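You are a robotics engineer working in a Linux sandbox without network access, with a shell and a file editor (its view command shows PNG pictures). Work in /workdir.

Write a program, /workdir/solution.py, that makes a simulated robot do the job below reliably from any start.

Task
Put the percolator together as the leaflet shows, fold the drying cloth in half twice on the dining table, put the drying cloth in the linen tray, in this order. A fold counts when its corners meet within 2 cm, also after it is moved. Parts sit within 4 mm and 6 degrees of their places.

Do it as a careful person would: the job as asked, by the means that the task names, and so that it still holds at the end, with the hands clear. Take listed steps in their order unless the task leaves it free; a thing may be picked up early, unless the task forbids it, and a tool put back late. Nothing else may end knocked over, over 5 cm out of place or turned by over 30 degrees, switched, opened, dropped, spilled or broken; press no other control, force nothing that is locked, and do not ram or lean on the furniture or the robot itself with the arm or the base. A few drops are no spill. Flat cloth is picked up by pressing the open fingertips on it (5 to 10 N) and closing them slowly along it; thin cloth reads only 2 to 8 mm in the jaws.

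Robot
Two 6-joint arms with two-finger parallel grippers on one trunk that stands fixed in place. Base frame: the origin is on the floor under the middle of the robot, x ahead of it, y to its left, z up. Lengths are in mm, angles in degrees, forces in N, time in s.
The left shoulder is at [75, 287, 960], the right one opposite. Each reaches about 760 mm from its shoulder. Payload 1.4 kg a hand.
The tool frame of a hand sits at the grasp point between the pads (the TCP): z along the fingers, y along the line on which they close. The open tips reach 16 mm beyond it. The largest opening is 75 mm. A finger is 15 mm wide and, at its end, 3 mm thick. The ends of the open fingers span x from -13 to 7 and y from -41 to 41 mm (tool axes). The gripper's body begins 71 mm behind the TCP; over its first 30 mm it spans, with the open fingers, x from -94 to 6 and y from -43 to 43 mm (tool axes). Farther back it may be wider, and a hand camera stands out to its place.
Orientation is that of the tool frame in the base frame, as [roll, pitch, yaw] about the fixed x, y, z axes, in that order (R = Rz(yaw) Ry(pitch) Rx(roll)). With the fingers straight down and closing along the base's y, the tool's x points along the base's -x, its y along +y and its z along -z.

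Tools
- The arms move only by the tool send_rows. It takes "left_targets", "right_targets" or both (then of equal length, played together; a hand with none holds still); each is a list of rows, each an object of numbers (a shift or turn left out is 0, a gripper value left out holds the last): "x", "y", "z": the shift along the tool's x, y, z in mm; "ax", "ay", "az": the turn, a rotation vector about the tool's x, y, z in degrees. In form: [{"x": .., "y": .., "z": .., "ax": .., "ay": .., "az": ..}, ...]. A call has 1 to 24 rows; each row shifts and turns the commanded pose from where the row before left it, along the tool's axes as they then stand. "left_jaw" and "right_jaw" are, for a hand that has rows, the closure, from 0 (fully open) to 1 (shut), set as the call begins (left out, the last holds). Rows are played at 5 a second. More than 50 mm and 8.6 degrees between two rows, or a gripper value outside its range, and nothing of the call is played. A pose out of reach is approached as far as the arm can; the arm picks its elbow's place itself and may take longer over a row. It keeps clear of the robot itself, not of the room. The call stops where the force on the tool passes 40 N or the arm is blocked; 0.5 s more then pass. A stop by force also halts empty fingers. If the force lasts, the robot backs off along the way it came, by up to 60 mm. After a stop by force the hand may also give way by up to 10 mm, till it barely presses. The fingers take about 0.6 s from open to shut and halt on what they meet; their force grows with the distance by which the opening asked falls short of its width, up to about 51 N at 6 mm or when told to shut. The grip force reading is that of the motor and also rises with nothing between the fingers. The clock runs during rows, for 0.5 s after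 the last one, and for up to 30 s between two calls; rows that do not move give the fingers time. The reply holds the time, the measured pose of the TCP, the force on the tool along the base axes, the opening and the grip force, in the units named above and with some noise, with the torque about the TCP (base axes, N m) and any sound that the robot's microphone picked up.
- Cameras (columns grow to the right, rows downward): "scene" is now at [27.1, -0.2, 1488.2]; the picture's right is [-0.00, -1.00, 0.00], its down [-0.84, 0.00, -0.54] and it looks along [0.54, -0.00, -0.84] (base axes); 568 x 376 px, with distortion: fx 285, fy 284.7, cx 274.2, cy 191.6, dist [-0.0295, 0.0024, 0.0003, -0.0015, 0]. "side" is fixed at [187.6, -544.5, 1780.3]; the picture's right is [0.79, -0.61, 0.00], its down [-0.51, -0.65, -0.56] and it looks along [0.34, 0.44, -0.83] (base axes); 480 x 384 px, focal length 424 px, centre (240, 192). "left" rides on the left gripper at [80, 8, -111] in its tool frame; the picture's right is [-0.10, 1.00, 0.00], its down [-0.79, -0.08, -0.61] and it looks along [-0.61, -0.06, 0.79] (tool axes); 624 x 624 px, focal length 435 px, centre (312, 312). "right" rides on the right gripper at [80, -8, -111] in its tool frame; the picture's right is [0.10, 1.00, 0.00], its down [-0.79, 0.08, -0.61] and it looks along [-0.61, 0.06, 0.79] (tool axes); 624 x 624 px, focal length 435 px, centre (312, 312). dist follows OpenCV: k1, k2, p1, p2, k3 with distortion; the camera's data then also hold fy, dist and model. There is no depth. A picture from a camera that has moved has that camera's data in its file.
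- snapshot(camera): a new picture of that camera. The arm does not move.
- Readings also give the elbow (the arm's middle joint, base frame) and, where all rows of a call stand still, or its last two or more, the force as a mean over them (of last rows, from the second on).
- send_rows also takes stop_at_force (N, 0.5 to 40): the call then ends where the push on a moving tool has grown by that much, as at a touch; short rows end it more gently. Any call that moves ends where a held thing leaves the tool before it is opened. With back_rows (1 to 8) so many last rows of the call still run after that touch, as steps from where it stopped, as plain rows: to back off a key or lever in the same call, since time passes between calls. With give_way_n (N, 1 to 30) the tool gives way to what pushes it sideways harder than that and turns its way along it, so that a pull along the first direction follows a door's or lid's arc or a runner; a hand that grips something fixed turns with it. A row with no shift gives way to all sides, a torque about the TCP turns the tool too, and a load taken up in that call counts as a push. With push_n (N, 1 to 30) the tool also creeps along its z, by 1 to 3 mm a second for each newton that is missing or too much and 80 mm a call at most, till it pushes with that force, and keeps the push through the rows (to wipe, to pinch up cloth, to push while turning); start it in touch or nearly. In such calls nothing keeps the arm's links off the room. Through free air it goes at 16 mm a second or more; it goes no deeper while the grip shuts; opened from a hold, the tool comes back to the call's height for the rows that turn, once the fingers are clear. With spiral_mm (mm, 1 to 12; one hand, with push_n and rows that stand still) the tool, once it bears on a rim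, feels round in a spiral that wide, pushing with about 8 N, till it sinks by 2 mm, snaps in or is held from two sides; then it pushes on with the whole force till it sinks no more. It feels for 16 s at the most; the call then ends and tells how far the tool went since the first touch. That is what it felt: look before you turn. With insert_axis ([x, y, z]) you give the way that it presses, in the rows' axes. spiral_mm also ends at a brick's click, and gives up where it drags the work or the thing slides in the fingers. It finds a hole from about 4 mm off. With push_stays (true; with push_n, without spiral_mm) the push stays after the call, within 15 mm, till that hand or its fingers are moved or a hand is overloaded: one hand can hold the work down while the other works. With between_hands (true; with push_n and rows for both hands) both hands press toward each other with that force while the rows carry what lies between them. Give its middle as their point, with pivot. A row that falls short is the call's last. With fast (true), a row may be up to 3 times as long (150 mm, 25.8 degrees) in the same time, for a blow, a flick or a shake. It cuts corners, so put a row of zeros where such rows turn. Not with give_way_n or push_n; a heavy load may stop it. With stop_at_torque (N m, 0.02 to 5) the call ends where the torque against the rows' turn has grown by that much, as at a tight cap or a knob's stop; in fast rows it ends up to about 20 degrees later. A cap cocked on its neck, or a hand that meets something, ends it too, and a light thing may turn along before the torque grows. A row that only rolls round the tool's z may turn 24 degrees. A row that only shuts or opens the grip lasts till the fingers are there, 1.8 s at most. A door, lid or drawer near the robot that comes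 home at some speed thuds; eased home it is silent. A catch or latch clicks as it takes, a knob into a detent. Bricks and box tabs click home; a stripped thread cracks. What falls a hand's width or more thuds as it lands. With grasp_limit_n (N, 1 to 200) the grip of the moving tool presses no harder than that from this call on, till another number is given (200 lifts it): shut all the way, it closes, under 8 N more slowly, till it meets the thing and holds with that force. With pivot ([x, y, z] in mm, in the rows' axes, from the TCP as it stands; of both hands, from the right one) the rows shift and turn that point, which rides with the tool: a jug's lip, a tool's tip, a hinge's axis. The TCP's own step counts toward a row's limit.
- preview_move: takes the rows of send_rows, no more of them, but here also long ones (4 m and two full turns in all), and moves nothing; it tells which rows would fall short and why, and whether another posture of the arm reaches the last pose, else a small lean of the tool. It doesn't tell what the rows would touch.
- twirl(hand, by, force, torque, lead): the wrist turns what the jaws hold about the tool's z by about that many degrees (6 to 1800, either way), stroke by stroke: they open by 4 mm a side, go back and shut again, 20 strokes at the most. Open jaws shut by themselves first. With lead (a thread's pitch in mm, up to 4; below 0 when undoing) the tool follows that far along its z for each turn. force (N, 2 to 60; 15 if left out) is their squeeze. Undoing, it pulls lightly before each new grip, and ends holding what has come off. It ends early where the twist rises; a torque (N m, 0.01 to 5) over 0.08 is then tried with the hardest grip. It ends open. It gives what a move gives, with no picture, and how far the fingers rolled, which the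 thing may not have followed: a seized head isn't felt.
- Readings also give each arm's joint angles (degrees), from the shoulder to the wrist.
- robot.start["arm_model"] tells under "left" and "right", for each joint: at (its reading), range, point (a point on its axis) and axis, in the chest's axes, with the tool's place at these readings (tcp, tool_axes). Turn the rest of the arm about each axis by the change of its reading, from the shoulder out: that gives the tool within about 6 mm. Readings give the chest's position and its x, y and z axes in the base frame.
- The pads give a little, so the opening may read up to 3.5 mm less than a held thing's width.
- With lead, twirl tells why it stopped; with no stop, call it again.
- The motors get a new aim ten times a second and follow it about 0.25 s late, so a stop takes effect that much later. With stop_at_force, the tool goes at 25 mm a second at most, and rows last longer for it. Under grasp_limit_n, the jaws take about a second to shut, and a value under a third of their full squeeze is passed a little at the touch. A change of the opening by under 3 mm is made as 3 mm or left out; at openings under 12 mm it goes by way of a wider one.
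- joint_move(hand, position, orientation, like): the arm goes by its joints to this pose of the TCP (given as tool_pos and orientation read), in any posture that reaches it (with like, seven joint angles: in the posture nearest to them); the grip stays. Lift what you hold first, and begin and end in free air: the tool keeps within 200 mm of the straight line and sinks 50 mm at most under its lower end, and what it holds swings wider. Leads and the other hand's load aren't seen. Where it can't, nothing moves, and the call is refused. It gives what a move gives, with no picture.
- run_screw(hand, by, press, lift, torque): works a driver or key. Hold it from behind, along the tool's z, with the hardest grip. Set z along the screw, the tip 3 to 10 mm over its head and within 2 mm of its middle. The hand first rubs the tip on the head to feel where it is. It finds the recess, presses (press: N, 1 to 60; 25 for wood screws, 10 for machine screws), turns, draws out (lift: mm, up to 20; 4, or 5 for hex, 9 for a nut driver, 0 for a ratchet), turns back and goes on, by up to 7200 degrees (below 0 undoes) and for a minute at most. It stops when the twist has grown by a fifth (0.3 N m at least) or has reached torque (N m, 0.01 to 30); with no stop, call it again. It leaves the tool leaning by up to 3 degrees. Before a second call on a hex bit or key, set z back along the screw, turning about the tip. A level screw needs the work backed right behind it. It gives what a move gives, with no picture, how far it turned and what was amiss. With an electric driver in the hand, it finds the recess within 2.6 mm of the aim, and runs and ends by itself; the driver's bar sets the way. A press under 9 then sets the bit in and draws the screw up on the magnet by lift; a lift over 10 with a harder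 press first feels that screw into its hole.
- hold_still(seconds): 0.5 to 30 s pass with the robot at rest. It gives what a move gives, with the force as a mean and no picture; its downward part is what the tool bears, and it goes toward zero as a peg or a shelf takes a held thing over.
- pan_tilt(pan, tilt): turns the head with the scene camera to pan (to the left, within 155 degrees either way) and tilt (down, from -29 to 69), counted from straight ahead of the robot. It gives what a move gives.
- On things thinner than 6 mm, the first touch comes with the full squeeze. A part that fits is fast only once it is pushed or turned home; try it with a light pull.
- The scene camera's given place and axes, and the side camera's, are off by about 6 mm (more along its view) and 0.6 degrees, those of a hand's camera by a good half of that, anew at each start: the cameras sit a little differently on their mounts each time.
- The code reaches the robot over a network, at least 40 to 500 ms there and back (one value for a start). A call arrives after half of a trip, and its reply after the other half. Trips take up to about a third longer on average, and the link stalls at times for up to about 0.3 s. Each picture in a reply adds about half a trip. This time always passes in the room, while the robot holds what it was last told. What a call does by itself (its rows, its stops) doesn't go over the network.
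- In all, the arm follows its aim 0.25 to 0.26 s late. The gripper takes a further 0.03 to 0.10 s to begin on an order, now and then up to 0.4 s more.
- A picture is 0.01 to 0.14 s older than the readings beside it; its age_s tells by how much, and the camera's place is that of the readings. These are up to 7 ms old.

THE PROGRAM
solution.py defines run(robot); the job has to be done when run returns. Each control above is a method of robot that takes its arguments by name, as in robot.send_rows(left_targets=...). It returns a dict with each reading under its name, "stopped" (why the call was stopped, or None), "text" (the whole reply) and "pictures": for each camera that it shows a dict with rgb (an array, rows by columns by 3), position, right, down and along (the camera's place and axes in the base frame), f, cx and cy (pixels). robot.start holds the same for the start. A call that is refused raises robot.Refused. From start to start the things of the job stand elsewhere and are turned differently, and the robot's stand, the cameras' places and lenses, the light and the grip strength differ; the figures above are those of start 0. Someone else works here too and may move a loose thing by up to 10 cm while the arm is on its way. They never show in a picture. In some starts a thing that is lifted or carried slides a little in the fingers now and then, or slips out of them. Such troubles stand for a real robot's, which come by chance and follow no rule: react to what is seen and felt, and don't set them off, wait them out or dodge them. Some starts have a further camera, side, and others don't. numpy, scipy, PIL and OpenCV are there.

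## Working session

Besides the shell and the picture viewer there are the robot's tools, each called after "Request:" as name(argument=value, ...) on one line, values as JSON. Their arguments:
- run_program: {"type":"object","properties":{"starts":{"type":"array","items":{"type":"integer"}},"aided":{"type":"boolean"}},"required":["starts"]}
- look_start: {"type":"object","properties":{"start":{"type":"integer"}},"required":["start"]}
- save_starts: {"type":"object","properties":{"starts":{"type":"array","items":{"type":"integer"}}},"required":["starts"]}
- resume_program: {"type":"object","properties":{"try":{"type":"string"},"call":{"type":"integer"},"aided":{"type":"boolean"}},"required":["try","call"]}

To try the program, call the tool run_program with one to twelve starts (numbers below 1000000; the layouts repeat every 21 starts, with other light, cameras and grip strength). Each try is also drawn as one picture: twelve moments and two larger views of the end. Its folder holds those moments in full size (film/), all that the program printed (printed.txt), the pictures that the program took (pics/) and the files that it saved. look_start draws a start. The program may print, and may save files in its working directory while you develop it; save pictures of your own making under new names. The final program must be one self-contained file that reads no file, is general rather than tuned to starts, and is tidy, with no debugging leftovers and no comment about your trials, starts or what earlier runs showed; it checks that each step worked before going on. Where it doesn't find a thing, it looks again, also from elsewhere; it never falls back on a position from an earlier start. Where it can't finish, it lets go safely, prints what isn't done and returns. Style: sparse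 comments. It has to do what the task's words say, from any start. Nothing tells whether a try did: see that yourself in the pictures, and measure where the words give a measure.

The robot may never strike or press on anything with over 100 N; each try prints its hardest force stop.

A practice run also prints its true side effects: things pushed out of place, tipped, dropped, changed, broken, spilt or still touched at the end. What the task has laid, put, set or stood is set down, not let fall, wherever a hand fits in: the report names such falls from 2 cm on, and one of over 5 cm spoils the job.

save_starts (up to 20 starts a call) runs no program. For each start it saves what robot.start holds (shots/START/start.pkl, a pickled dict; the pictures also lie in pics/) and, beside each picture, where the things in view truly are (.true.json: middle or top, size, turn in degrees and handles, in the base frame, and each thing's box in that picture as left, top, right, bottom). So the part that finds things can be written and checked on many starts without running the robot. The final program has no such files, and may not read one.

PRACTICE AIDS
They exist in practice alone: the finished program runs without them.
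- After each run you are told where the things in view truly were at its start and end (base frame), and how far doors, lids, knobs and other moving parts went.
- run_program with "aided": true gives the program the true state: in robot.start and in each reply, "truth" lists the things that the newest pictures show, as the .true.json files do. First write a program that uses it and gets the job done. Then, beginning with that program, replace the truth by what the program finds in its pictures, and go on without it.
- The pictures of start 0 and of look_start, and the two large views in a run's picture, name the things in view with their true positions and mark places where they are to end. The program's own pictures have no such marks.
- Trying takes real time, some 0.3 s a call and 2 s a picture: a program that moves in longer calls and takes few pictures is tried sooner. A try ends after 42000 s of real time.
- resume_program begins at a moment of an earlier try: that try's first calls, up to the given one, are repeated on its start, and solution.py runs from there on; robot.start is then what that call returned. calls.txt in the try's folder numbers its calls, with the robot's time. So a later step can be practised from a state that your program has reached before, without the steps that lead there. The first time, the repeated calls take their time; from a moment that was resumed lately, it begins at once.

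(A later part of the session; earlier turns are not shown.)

View /workdir/pics/m.png

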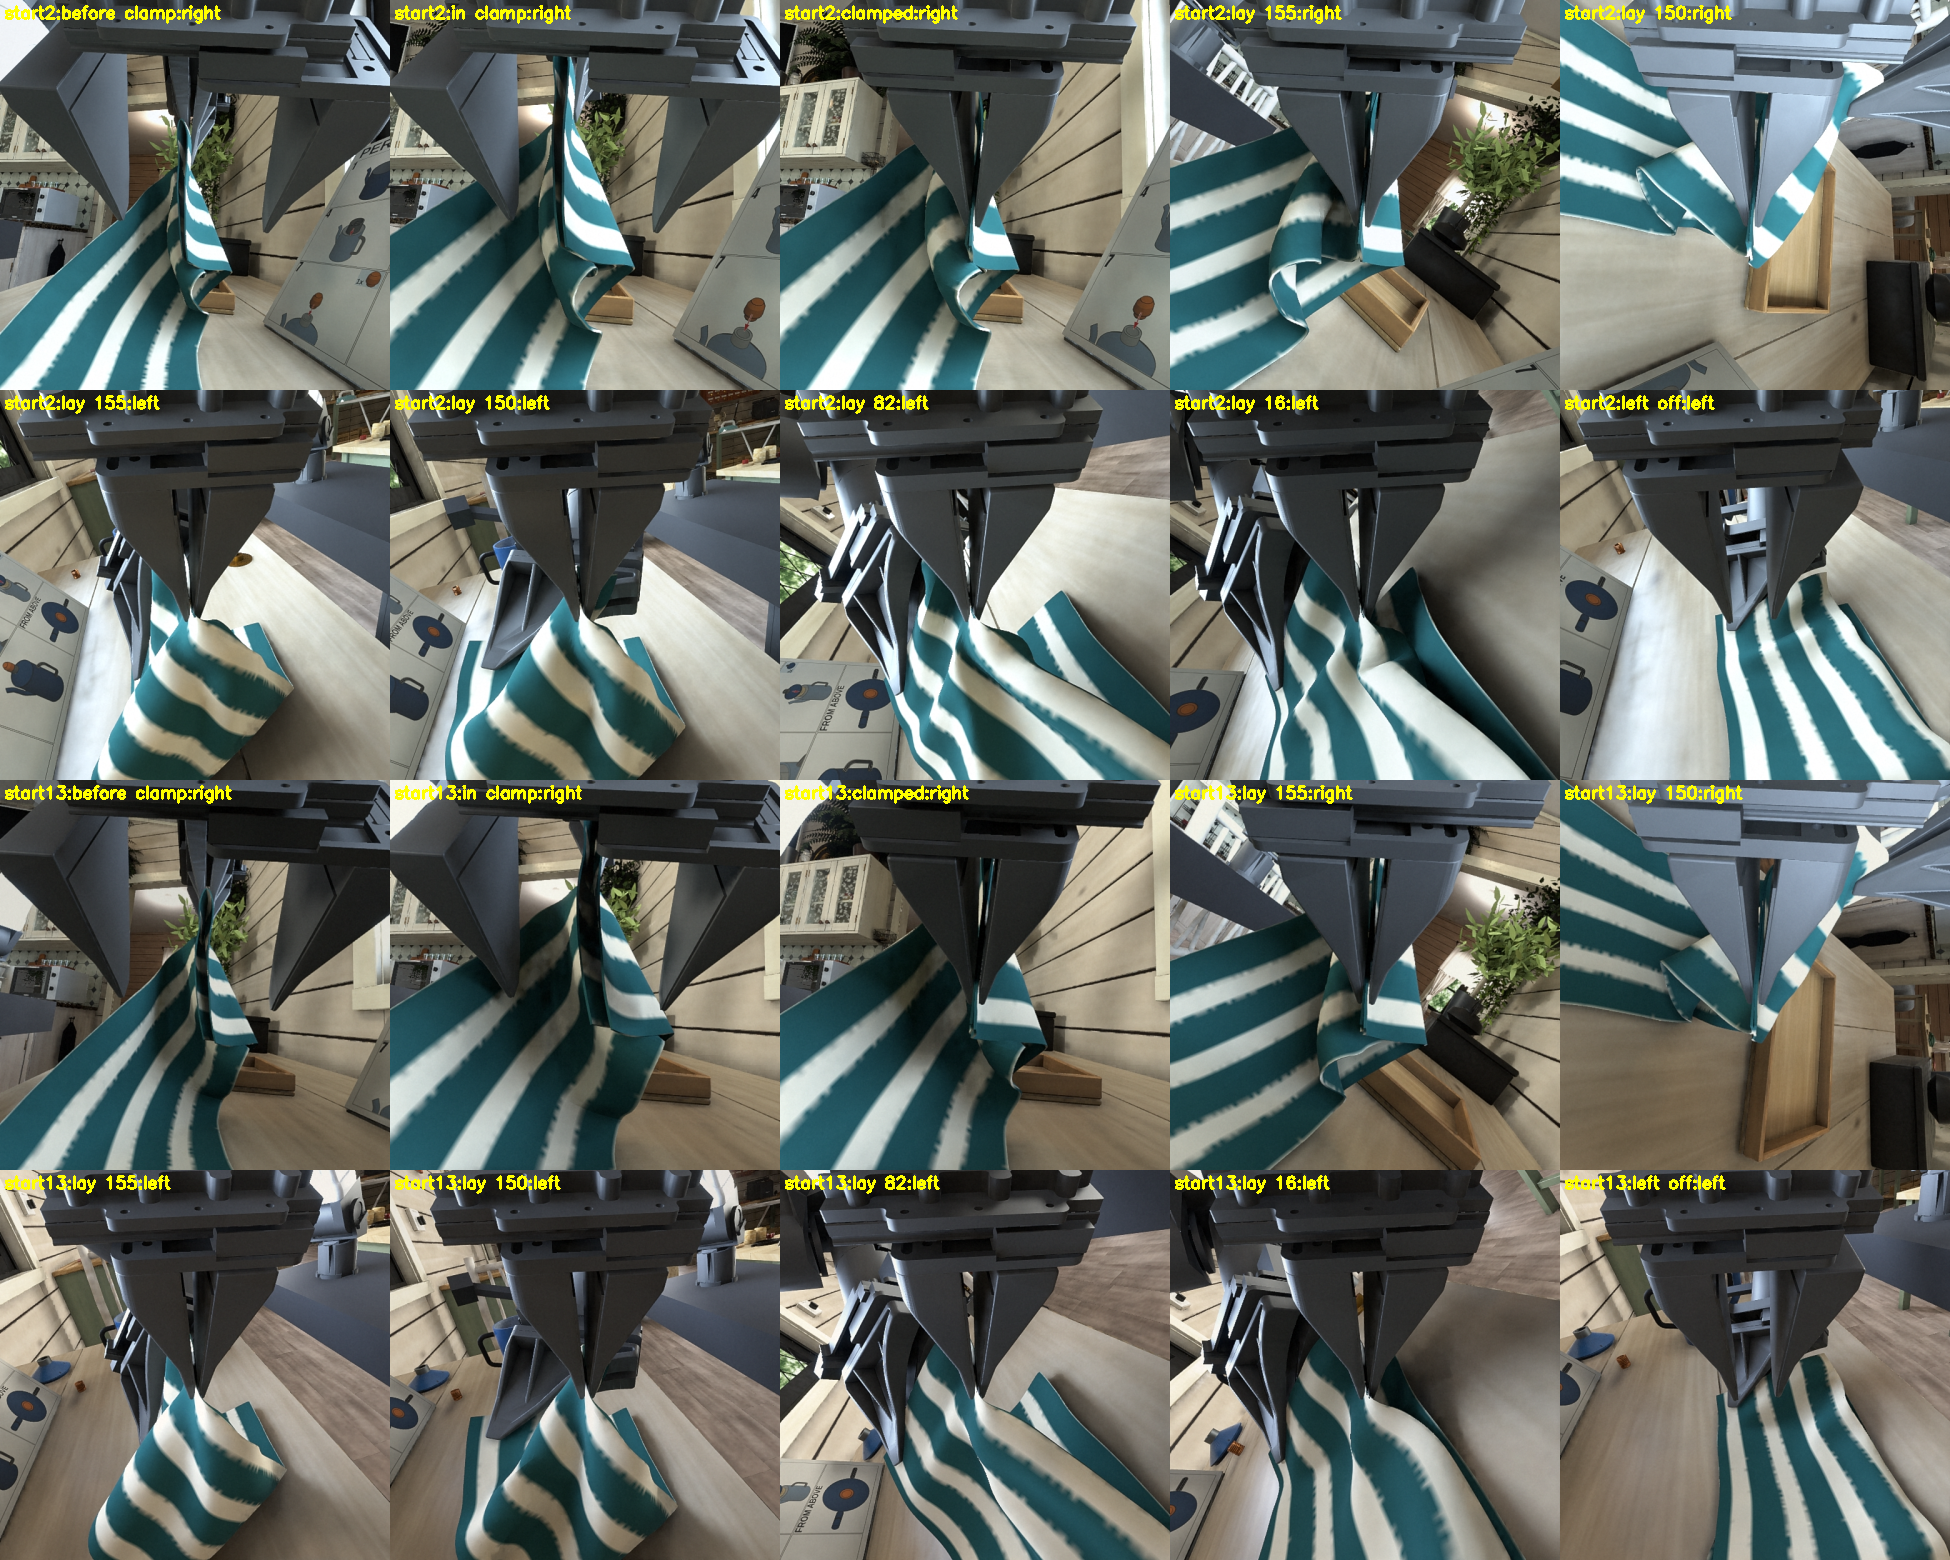

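```bash
cd /workdir; wc -l dev/src/*; cat dev/src/a_core.py dev/src/a_debug.py
```

```text
  229 dev/src/a_core.py
   57 dev/src/a_debug.py
  518 dev/src/b_vision.py
  110 dev/src/c_room.py
  106 dev/src/d_drive.py
  202 dev/src/e_find.py
  296 dev/src/f_assemble.py
  149 dev/src/g_fold.py
 1667 total
"""Put the percolator together, fold the drying cloth twice and lay it in the linen tray."""
import itertools
from collections import namedtuple

import cv2
import numpy as np
from scipy.ndimage import distance_transform_edt
from scipy.spatial.transform import Rotation

TABLE = 750.0
EYE = np.eye(3)
UP = EYE[2]
DEG = np.pi / 180
MATCH = 0.5


class Trouble(Exception):
    """A step has failed."""


def rot(vector):
    return Rotation.from_rotvec(np.reshape(vector, (-1, 3))).as_matrix().reshape(np.shape(vector) + (3,))


def rotvec(matrix):
    return Rotation.from_matrix(np.reshape(matrix, (-1, 3, 3))).as_rotvec().reshape(np.shape(matrix)[:-1])


def norm(v):
    return np.linalg.norm(v, axis=-1)


def unit(v):
    return v / (norm(v)[..., None] + 1e-12)


def skew(v):
    return np.cross(EYE, v)


def heading(v):
    return np.arctan2(v[..., 1], v[..., 0]) / DEG


def level(yaw):
    return np.stack([np.cos(yaw * DEG), np.sin(yaw * DEG), 0.0 * yaw], -1)


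def grid(*axes):
    return np.stack(np.meshgrid(*axes, indexing="ij"), -1).astype(float)


def polyline(corners, step):
    corners = np.array(corners, float)
    return np.vstack([np.linspace(a, b, int(norm(b - a) / step) + 2) for a, b in zip(corners, corners[1:])])


def facing(yaw, pitch, spin=0.0):
    """Tool axes with the fingers leaning out from straight down by pitch, toward yaw."""
    turns = [rot(np.multiply.outer(angle, axis) * DEG) for angle, axis in ((yaw, UP), (180.0 - pitch, EYE[1]), (spin, UP))]
    return turns[0] @ turns[1] @ turns[2]


def twists(point, axes):
    """Twists (v, w) of shifts along, and of turns about, three axes through a point."""
    return np.block([[axes, skew(point) @ axes], [np.zeros((3, 3)), axes]])


class Belief:
    """One Gaussian over all that is uncertain: arm errors, camera errors and the places of things."""

    def __init__(self):
        self.mean, self.cov, self.index = np.zeros(0), np.zeros((0, 0)), {}

    def __getitem__(self, name):
        return self.mean[self.index[name]]

    def reset(self, name, mean, spread):
        if name not in self.index:
            self.index[name] = slice(len(self.mean), len(self.mean) + len(spread))
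            self.mean, self.cov = np.pad(self.mean, (0, len(spread))), np.pad(self.cov, (0, len(spread)))
        i = self.index[name]
        self.mean[i] = mean
        self.cov[i, :] = self.cov[:, i] = 0
        self.cov[i, i] = np.diag(np.square(spread))

    def loosen(self, names, spread):
        """Allow for a change that these blocks have all made alike."""
        change = sum(self.place(name, np.diag(spread)) for name in names)
        self.cov = self.cov + change.T @ change

    def place(self, name, block):
        """Widen the derivatives by one block to derivatives by the whole state."""
        whole = np.zeros((len(block), len(self.mean)))
        whole[:, self.index[name]] = block
        return whole

    def save(self):
        return self.mean.copy(), self.cov.copy()

    def restore(self, saved):
        self.mean, self.cov = saved[0].copy(), saved[1].copy()

    def update(self, prior, rows, misses):
        """One Gauss-Newton step from the prior; rows and misses are in standard deviations."""
        mean, cov = prior
        basis, rows = np.linalg.qr(rows)
        misses = basis.T @ misses + rows @ (self.mean - mean)
        gain = np.linalg.solve(rows @ cov @ rows.T + np.eye(len(rows)), rows @ cov).T
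        keep = np.eye(len(mean)) - gain @ rows
        self.mean, self.cov = mean + gain @ misses, keep @ cov @ keep.T + gain @ gain.T


class Arm:
    """Kinematics of one arm, and where its tool truly is."""

    JOINTS = [0, 1, 3, 4, 5, 6]
    MASSES = np.triu(np.tile([1.2, 1.0, 0.4, 0.4, 0.7], (5, 1)))
    ERRORS = np.r_[np.array([0.4, 0.15, 0.5, 1.4, 1.2, 1.7]) * DEG,      # zero points
                   np.array([0.06, 0.05, 0.3, 0.5, 0.3]) * DEG,          # sag per N m
                   np.full(5, 0.2 * DEG),                                # backlash
                   4.5, 4.5, 4.0, 0.6 * DEG, 0.7 * DEG,                  # place of the base
                   0.6, 0.6, 0.6]                                        # link lengths
    PLAY = np.r_[np.array([0.09, 0.015, 0.025, 0.04, 0.07, 0.04]) * DEG, 0.2, 0.2, 0.2]

    def __init__(self, side, start, belief):
        self.side, self.belief = side, belief
        self.mirror = 1 if side == "right" else -1
        model, chest = start["arm_model"][side], np.array(start["chest position"])
        self.zero = np.array(model["at"])[self.JOINTS] * DEG
        self.limits = (np.array(model["range"])[self.JOINTS] + [[3, -3], [3, -3], [12, -3], [3, -3], [4, -4], [4, -4]]).T * DEG
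        self.points = np.array(model["point"])[self.JOINTS] + chest
        self.axes = unit(np.array(model["axis"])[self.JOINTS])
        self.skews = [skew(axis) for axis in self.axes]
        self.tcp = np.array(model["tcp"]) + chest
        self.tcp_axes = rot(rotvec(np.array(model["tool_axes"]).T))
        self.base = self.points[0]
        self.read(start)
        p, R = picture_pose(start["pictures"][side])
        self.mount = (p - self.p) @ self.R, self.R.T @ R
        self.aim, self.load = (self.p, self.R), None
        belief.reset(side, 0, self.ERRORS)
        belief.reset(side + " play", 0, self.PLAY)
        belief.reset(side + " mount", 0, [4, 3.5, 4.5] + [0.35 * DEG] * 3)

    def read(self, reply):
        self.p = np.array(reply[self.side + "_tool_pos"])
        self.R = Rotation.from_euler("xyz", reply[self.side + "_orientation"], degrees=True).as_matrix()
        self.q = np.array(reply[self.side + "_joint angles"])[self.JOINTS] * DEG
        self.width = reply[self.side + "_gripper_width"]
        self.force = np.array(reply[self.side + "_ft_force"])
        self.basis = self.error_basis(*self.chain(self.q))

    def chain(self, q):
        """Tool place, tool axes, joint axes and joint points for a batch of joint angles."""
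        R, shift, axes, points = np.broadcast_to(EYE, q.shape[:-1] + (3, 3)), 0, [], []
        for i, K in enumerate(self.skews):
            axes.append(R @ self.axes[i])
            points.append(R @ self.points[i] + shift)
            angle = (q[..., i] - self.zero[i])[..., None, None]
            R = R @ (EYE + np.sin(angle) * K + (1 - np.cos(angle)) * (K @ K))
            shift = points[-1] - R @ self.points[i]
        return R @ self.tcp + shift, R @ self.tcp_axes, np.stack(axes, -2), np.stack(points, -2)

    def error_basis(self, p, R, axes, points):
        """Twists of the tool per unit of each arm error, and per unit of play."""
        joints = np.concatenate([np.cross(points, axes), axes], -1)
        centres = np.concatenate([(points[..., 1:3, :] + points[..., 2:4, :]) / 2, points[..., 4:, :],
                                  (p + R @ [-40, 0, -90])[..., None, :]], -2)
        levers = self.MASSES @ centres - self.MASSES.sum(1)[:, None] * points[..., 1:, :]
        torque = -0.00981 * np.cross(axes[..., 1:, :], levers)[..., 2:]
        links = unit(np.diff(points[..., 1:5, :], axis=-2)) @ np.eye(3, 6)
        base = np.broadcast_to(twists(self.base, EYE).T, joints.shape)
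        loaded = joints[..., 1:, :]
        return (np.concatenate([joints, loaded * torque, loaded * np.tanh(torque / 0.05), base[..., :5, :], links], -2),
                np.concatenate([joints, base[..., :3, :]], -2))

    def corrected(self, p, R, basis):
        twist = self.belief[self.side] @ basis[0] + self.belief[self.side + " play"] @ basis[1]
        return p + twist[..., :3] + np.cross(twist[..., 3:], p), rot(twist[..., 3:]) @ R

    def pose(self):
        return self.corrected(self.p, self.R, self.basis)

    def tip(self):
        p, R = self.pose()
        return p + 16 * R[:, 2]

    def twist(self):
        return self.belief.place(self.side, self.basis[0].T) + self.belief.place(self.side + " play", self.basis[1].T)

    def true_chain(self, q):
        chain = self.chain(q)
        return self.corrected(*chain[:2], self.error_basis(*chain)) + chain[2:]

    def solve(self, p, R, lever=200.0):
        """Joint angles for a batch of true poses, and by how much they miss; a short lever lets the tool lean."""
        p, R = np.broadcast_arrays(np.asarray(p, float)[..., None], R)
        p = p[..., 0]
        q = np.zeros(p.shape[:-1] + (6,)) + np.array([0, 30, 90, 45, 90, 0]) * DEG
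        q[..., 0] = heading(p - 150 * R[..., 2] - self.base) * DEG * self.axes[0, 2]
        for k in range(24):
            p0, R0, axes, points = self.true_chain(q) if k > 5 else self.chain(q)
            miss = np.concatenate([p - p0, lever * rotvec(R @ R0.swapaxes(-1, -2))], -1)[..., None]
            if k > 5 and np.abs(miss).max() < 0.03:
                break
            J = np.concatenate([np.cross(axes, p0[..., None, :] - points), lever * axes], -1)
            pull = (J @ miss)[..., 0]
            J = J * ~((q <= self.limits[0]) & (pull < 0) | (q >= self.limits[1]) & (pull > 0))[..., None]
            step = np.linalg.solve(J @ J.swapaxes(-1, -2) + 100 * np.eye(6), J @ miss)[..., 0]
            q = np.clip(q + step / np.maximum(1, np.abs(step).max(-1, keepdims=True) / 0.35), *self.limits)
        return q, norm(miss[..., 0])

    def stance(self, tip, R):
        """The pose nearest to these tool axes in which the fingertips reach this place."""
        for _ in range(2):
            R = self.true_chain(self.solve(tip - 16 * R[..., 2], R, lever=25)[0])[1]
        return tip - 16 * R[..., 2], R

    def reading_for(self, p, R):
        """What the readings say when the tool is truly at these poses."""
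        chain = self.chain(self.solve(p, R)[0])
        true_p, true_R = self.corrected(*chain[:2], self.error_basis(*chain))
        return p + chain[0] - true_p, chain[1] @ true_R.swapaxes(-1, -2) @ R


def picture_pose(picture):
    axes = np.array([picture["right"], picture["down"], picture["along"]], float).T
    return np.array(picture["position"], float), rot(rotvec(axes))
np.set_printoptions(suppress=True,precision=2,linewidth=200,legacy='1.25')  #D
_LOG=[None,0,0]  #D
def LOG(*a,level=1):  #D
    if _LOG[0] is None: _LOG[0]=open('log.txt','a')  #D
    print(*[round(float(x),2) if isinstance(x,(float,np.floating)) else (' '.join(str(y) for y in x) if isinstance(x,tuple) else x) for x in a],file=_LOG[0],flush=True)  #D
def SHOW(job,view,parts,matches):  #D
    im=view.rgb[...,::-1].copy()  #D
    for b in parts:  #D
        if b.known:  #D
            o=Outline(view,b,job.covers(view))  #D
            for x in (o.projected()[0] if len(o.points) else []): cv2.circle(im,tuple(np.int32(x*16)),6,(0,0,255) if (matches.get(b.name) or 0)>MATCH else (255,0,255),-1,shift=4)  #D
    _LOG[1]=_LOG[2]; cv2.imwrite(f'v{_LOG[1]:03d}.jpg',im,[1,92])  #D
    LOG(f'  v{_LOG[1]}',view.name,' '.join(f'{k}:{v:.2f}' for k,v in matches.items() if v is not None))  #D
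_T={}  #D
_NAMES={'coffee pot':'pot','pump stem':'stem','copper spring':'spring','coffee filter cup':'cup','spreader plate':'plate','coffee pot lid':'lid','amber knob':'knob','drying cloth':'cloth','linen tray':'tray'}  #D
def NOTE(reply):  #D
    _LOG[2]+=1  #D
    for t in reply.get('truth') or []: _T.setdefault(_NAMES.get(t['name'],t['name']),{}).update(t)  #D
def TRUE(name,ref=None):  #D
    if 'centre' not in _T.get(name,{}) or ref and 'centre' not in _T.get(ref,{}): return ''  #D
    t=_T[name]; return str((np.r_[t['centre'][:2],t['foot_top_z'][0]-750]-(np.r_[_T[ref]['centre'][:2],0] if ref else 0)).tolist())+' tilt '+str(t.get('tilt'))  #D
def _classes():  #D
    import sys,types  #D
    m=sys.modules['sol']=types.ModuleType('sol')  #D
    for k,v in list(globals().items()):  #D
        if isinstance(v,type) and v.__module__ in(Belief.__module__,'sol',Part.__module__,Trouble.__module__) and v.__module__!='builtins' or isinstance(v,type) and k in('Belief','Arm','Shape','Part','Tray','Cloth','Flat','Leaflet','Fingers','View','Room','Job','Assembler','Folder','Aided'): setattr(m,k,v)  #D
    for k,v in vars(m).items():  #D
        if isinstance(v,type): v.__module__='sol'  #D
def _dump(obj,path):  #D
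    import pickle; _classes(); ids={id(s):n for n,s in SHAPES.items()}  #D
    class P(pickle.Pickler):  #D
        def persistent_id(self,o): return ids.get(id(o))  #D
    P(open(path,'wb')).dump(obj)  #D
def _load(path):  #D
    import pickle; _classes()  #D
    class U(pickle.Unpickler):  #D
        def persistent_load(self,n): return SHAPES[n]  #D
    return U(open(path,'rb')).load()  #D
def KEEP(job,name):  #D
    d={k:v for k,v in vars(job).items() if k not in('robot','reply')}  #D
    if d.get('scene'): d['scene'].maps={}  #D
    _dump((d,_LOG[1:]),f'k{_LOG[2]}_{name}.pkl'); LOG('KEEP',name,'call',_LOG[2])  #D
def STATE(job,camera,picture):  #D
    d={k:v for k,v in vars(job).items() if k not in('robot','reply','scene')}; _dump((d,camera,{k:v for k,v in picture.items() if k!='rgb'},dict(_T)),f's{_LOG[2]:03d}.pkl')  #D
def AGAIN(cls,robot,path):  #D
    j=cls.__new__(cls); d,_LOG[1:]=_load(path); vars(j).update(d); j.robot=robot  #D
    for n,p in j.parts.items(): p.shape=SHAPES[n]  #D
    for f in j.fingers.values(): f.__init__(f.arm)  #D
    return j  #D
def CORNERS(job,tag,look=True):  #D
    if look: job.view('scene')  #D
    if 'own_corners' not in _T.get('cloth',{}): return  #D
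    C=np.array(_T['cloth']['own_corners'],float)  #D
    LOG('CORNERS',_LOG[2],tag,(C-[0,0,750]).astype(int).tolist(),'spread',int(max(norm(a-b) for a in C for b in C)+.5),'L',(job.left.tip()-[0,0,750]).round(),job.left.width,'R',(job.right.tip()-[0,0,750]).round(),job.right.width); return C  #D
def PICS(job,tag,*cams):  #D
    for c in cams: job.view(c)  #D
    return CORNERS(job,tag)  #D
```

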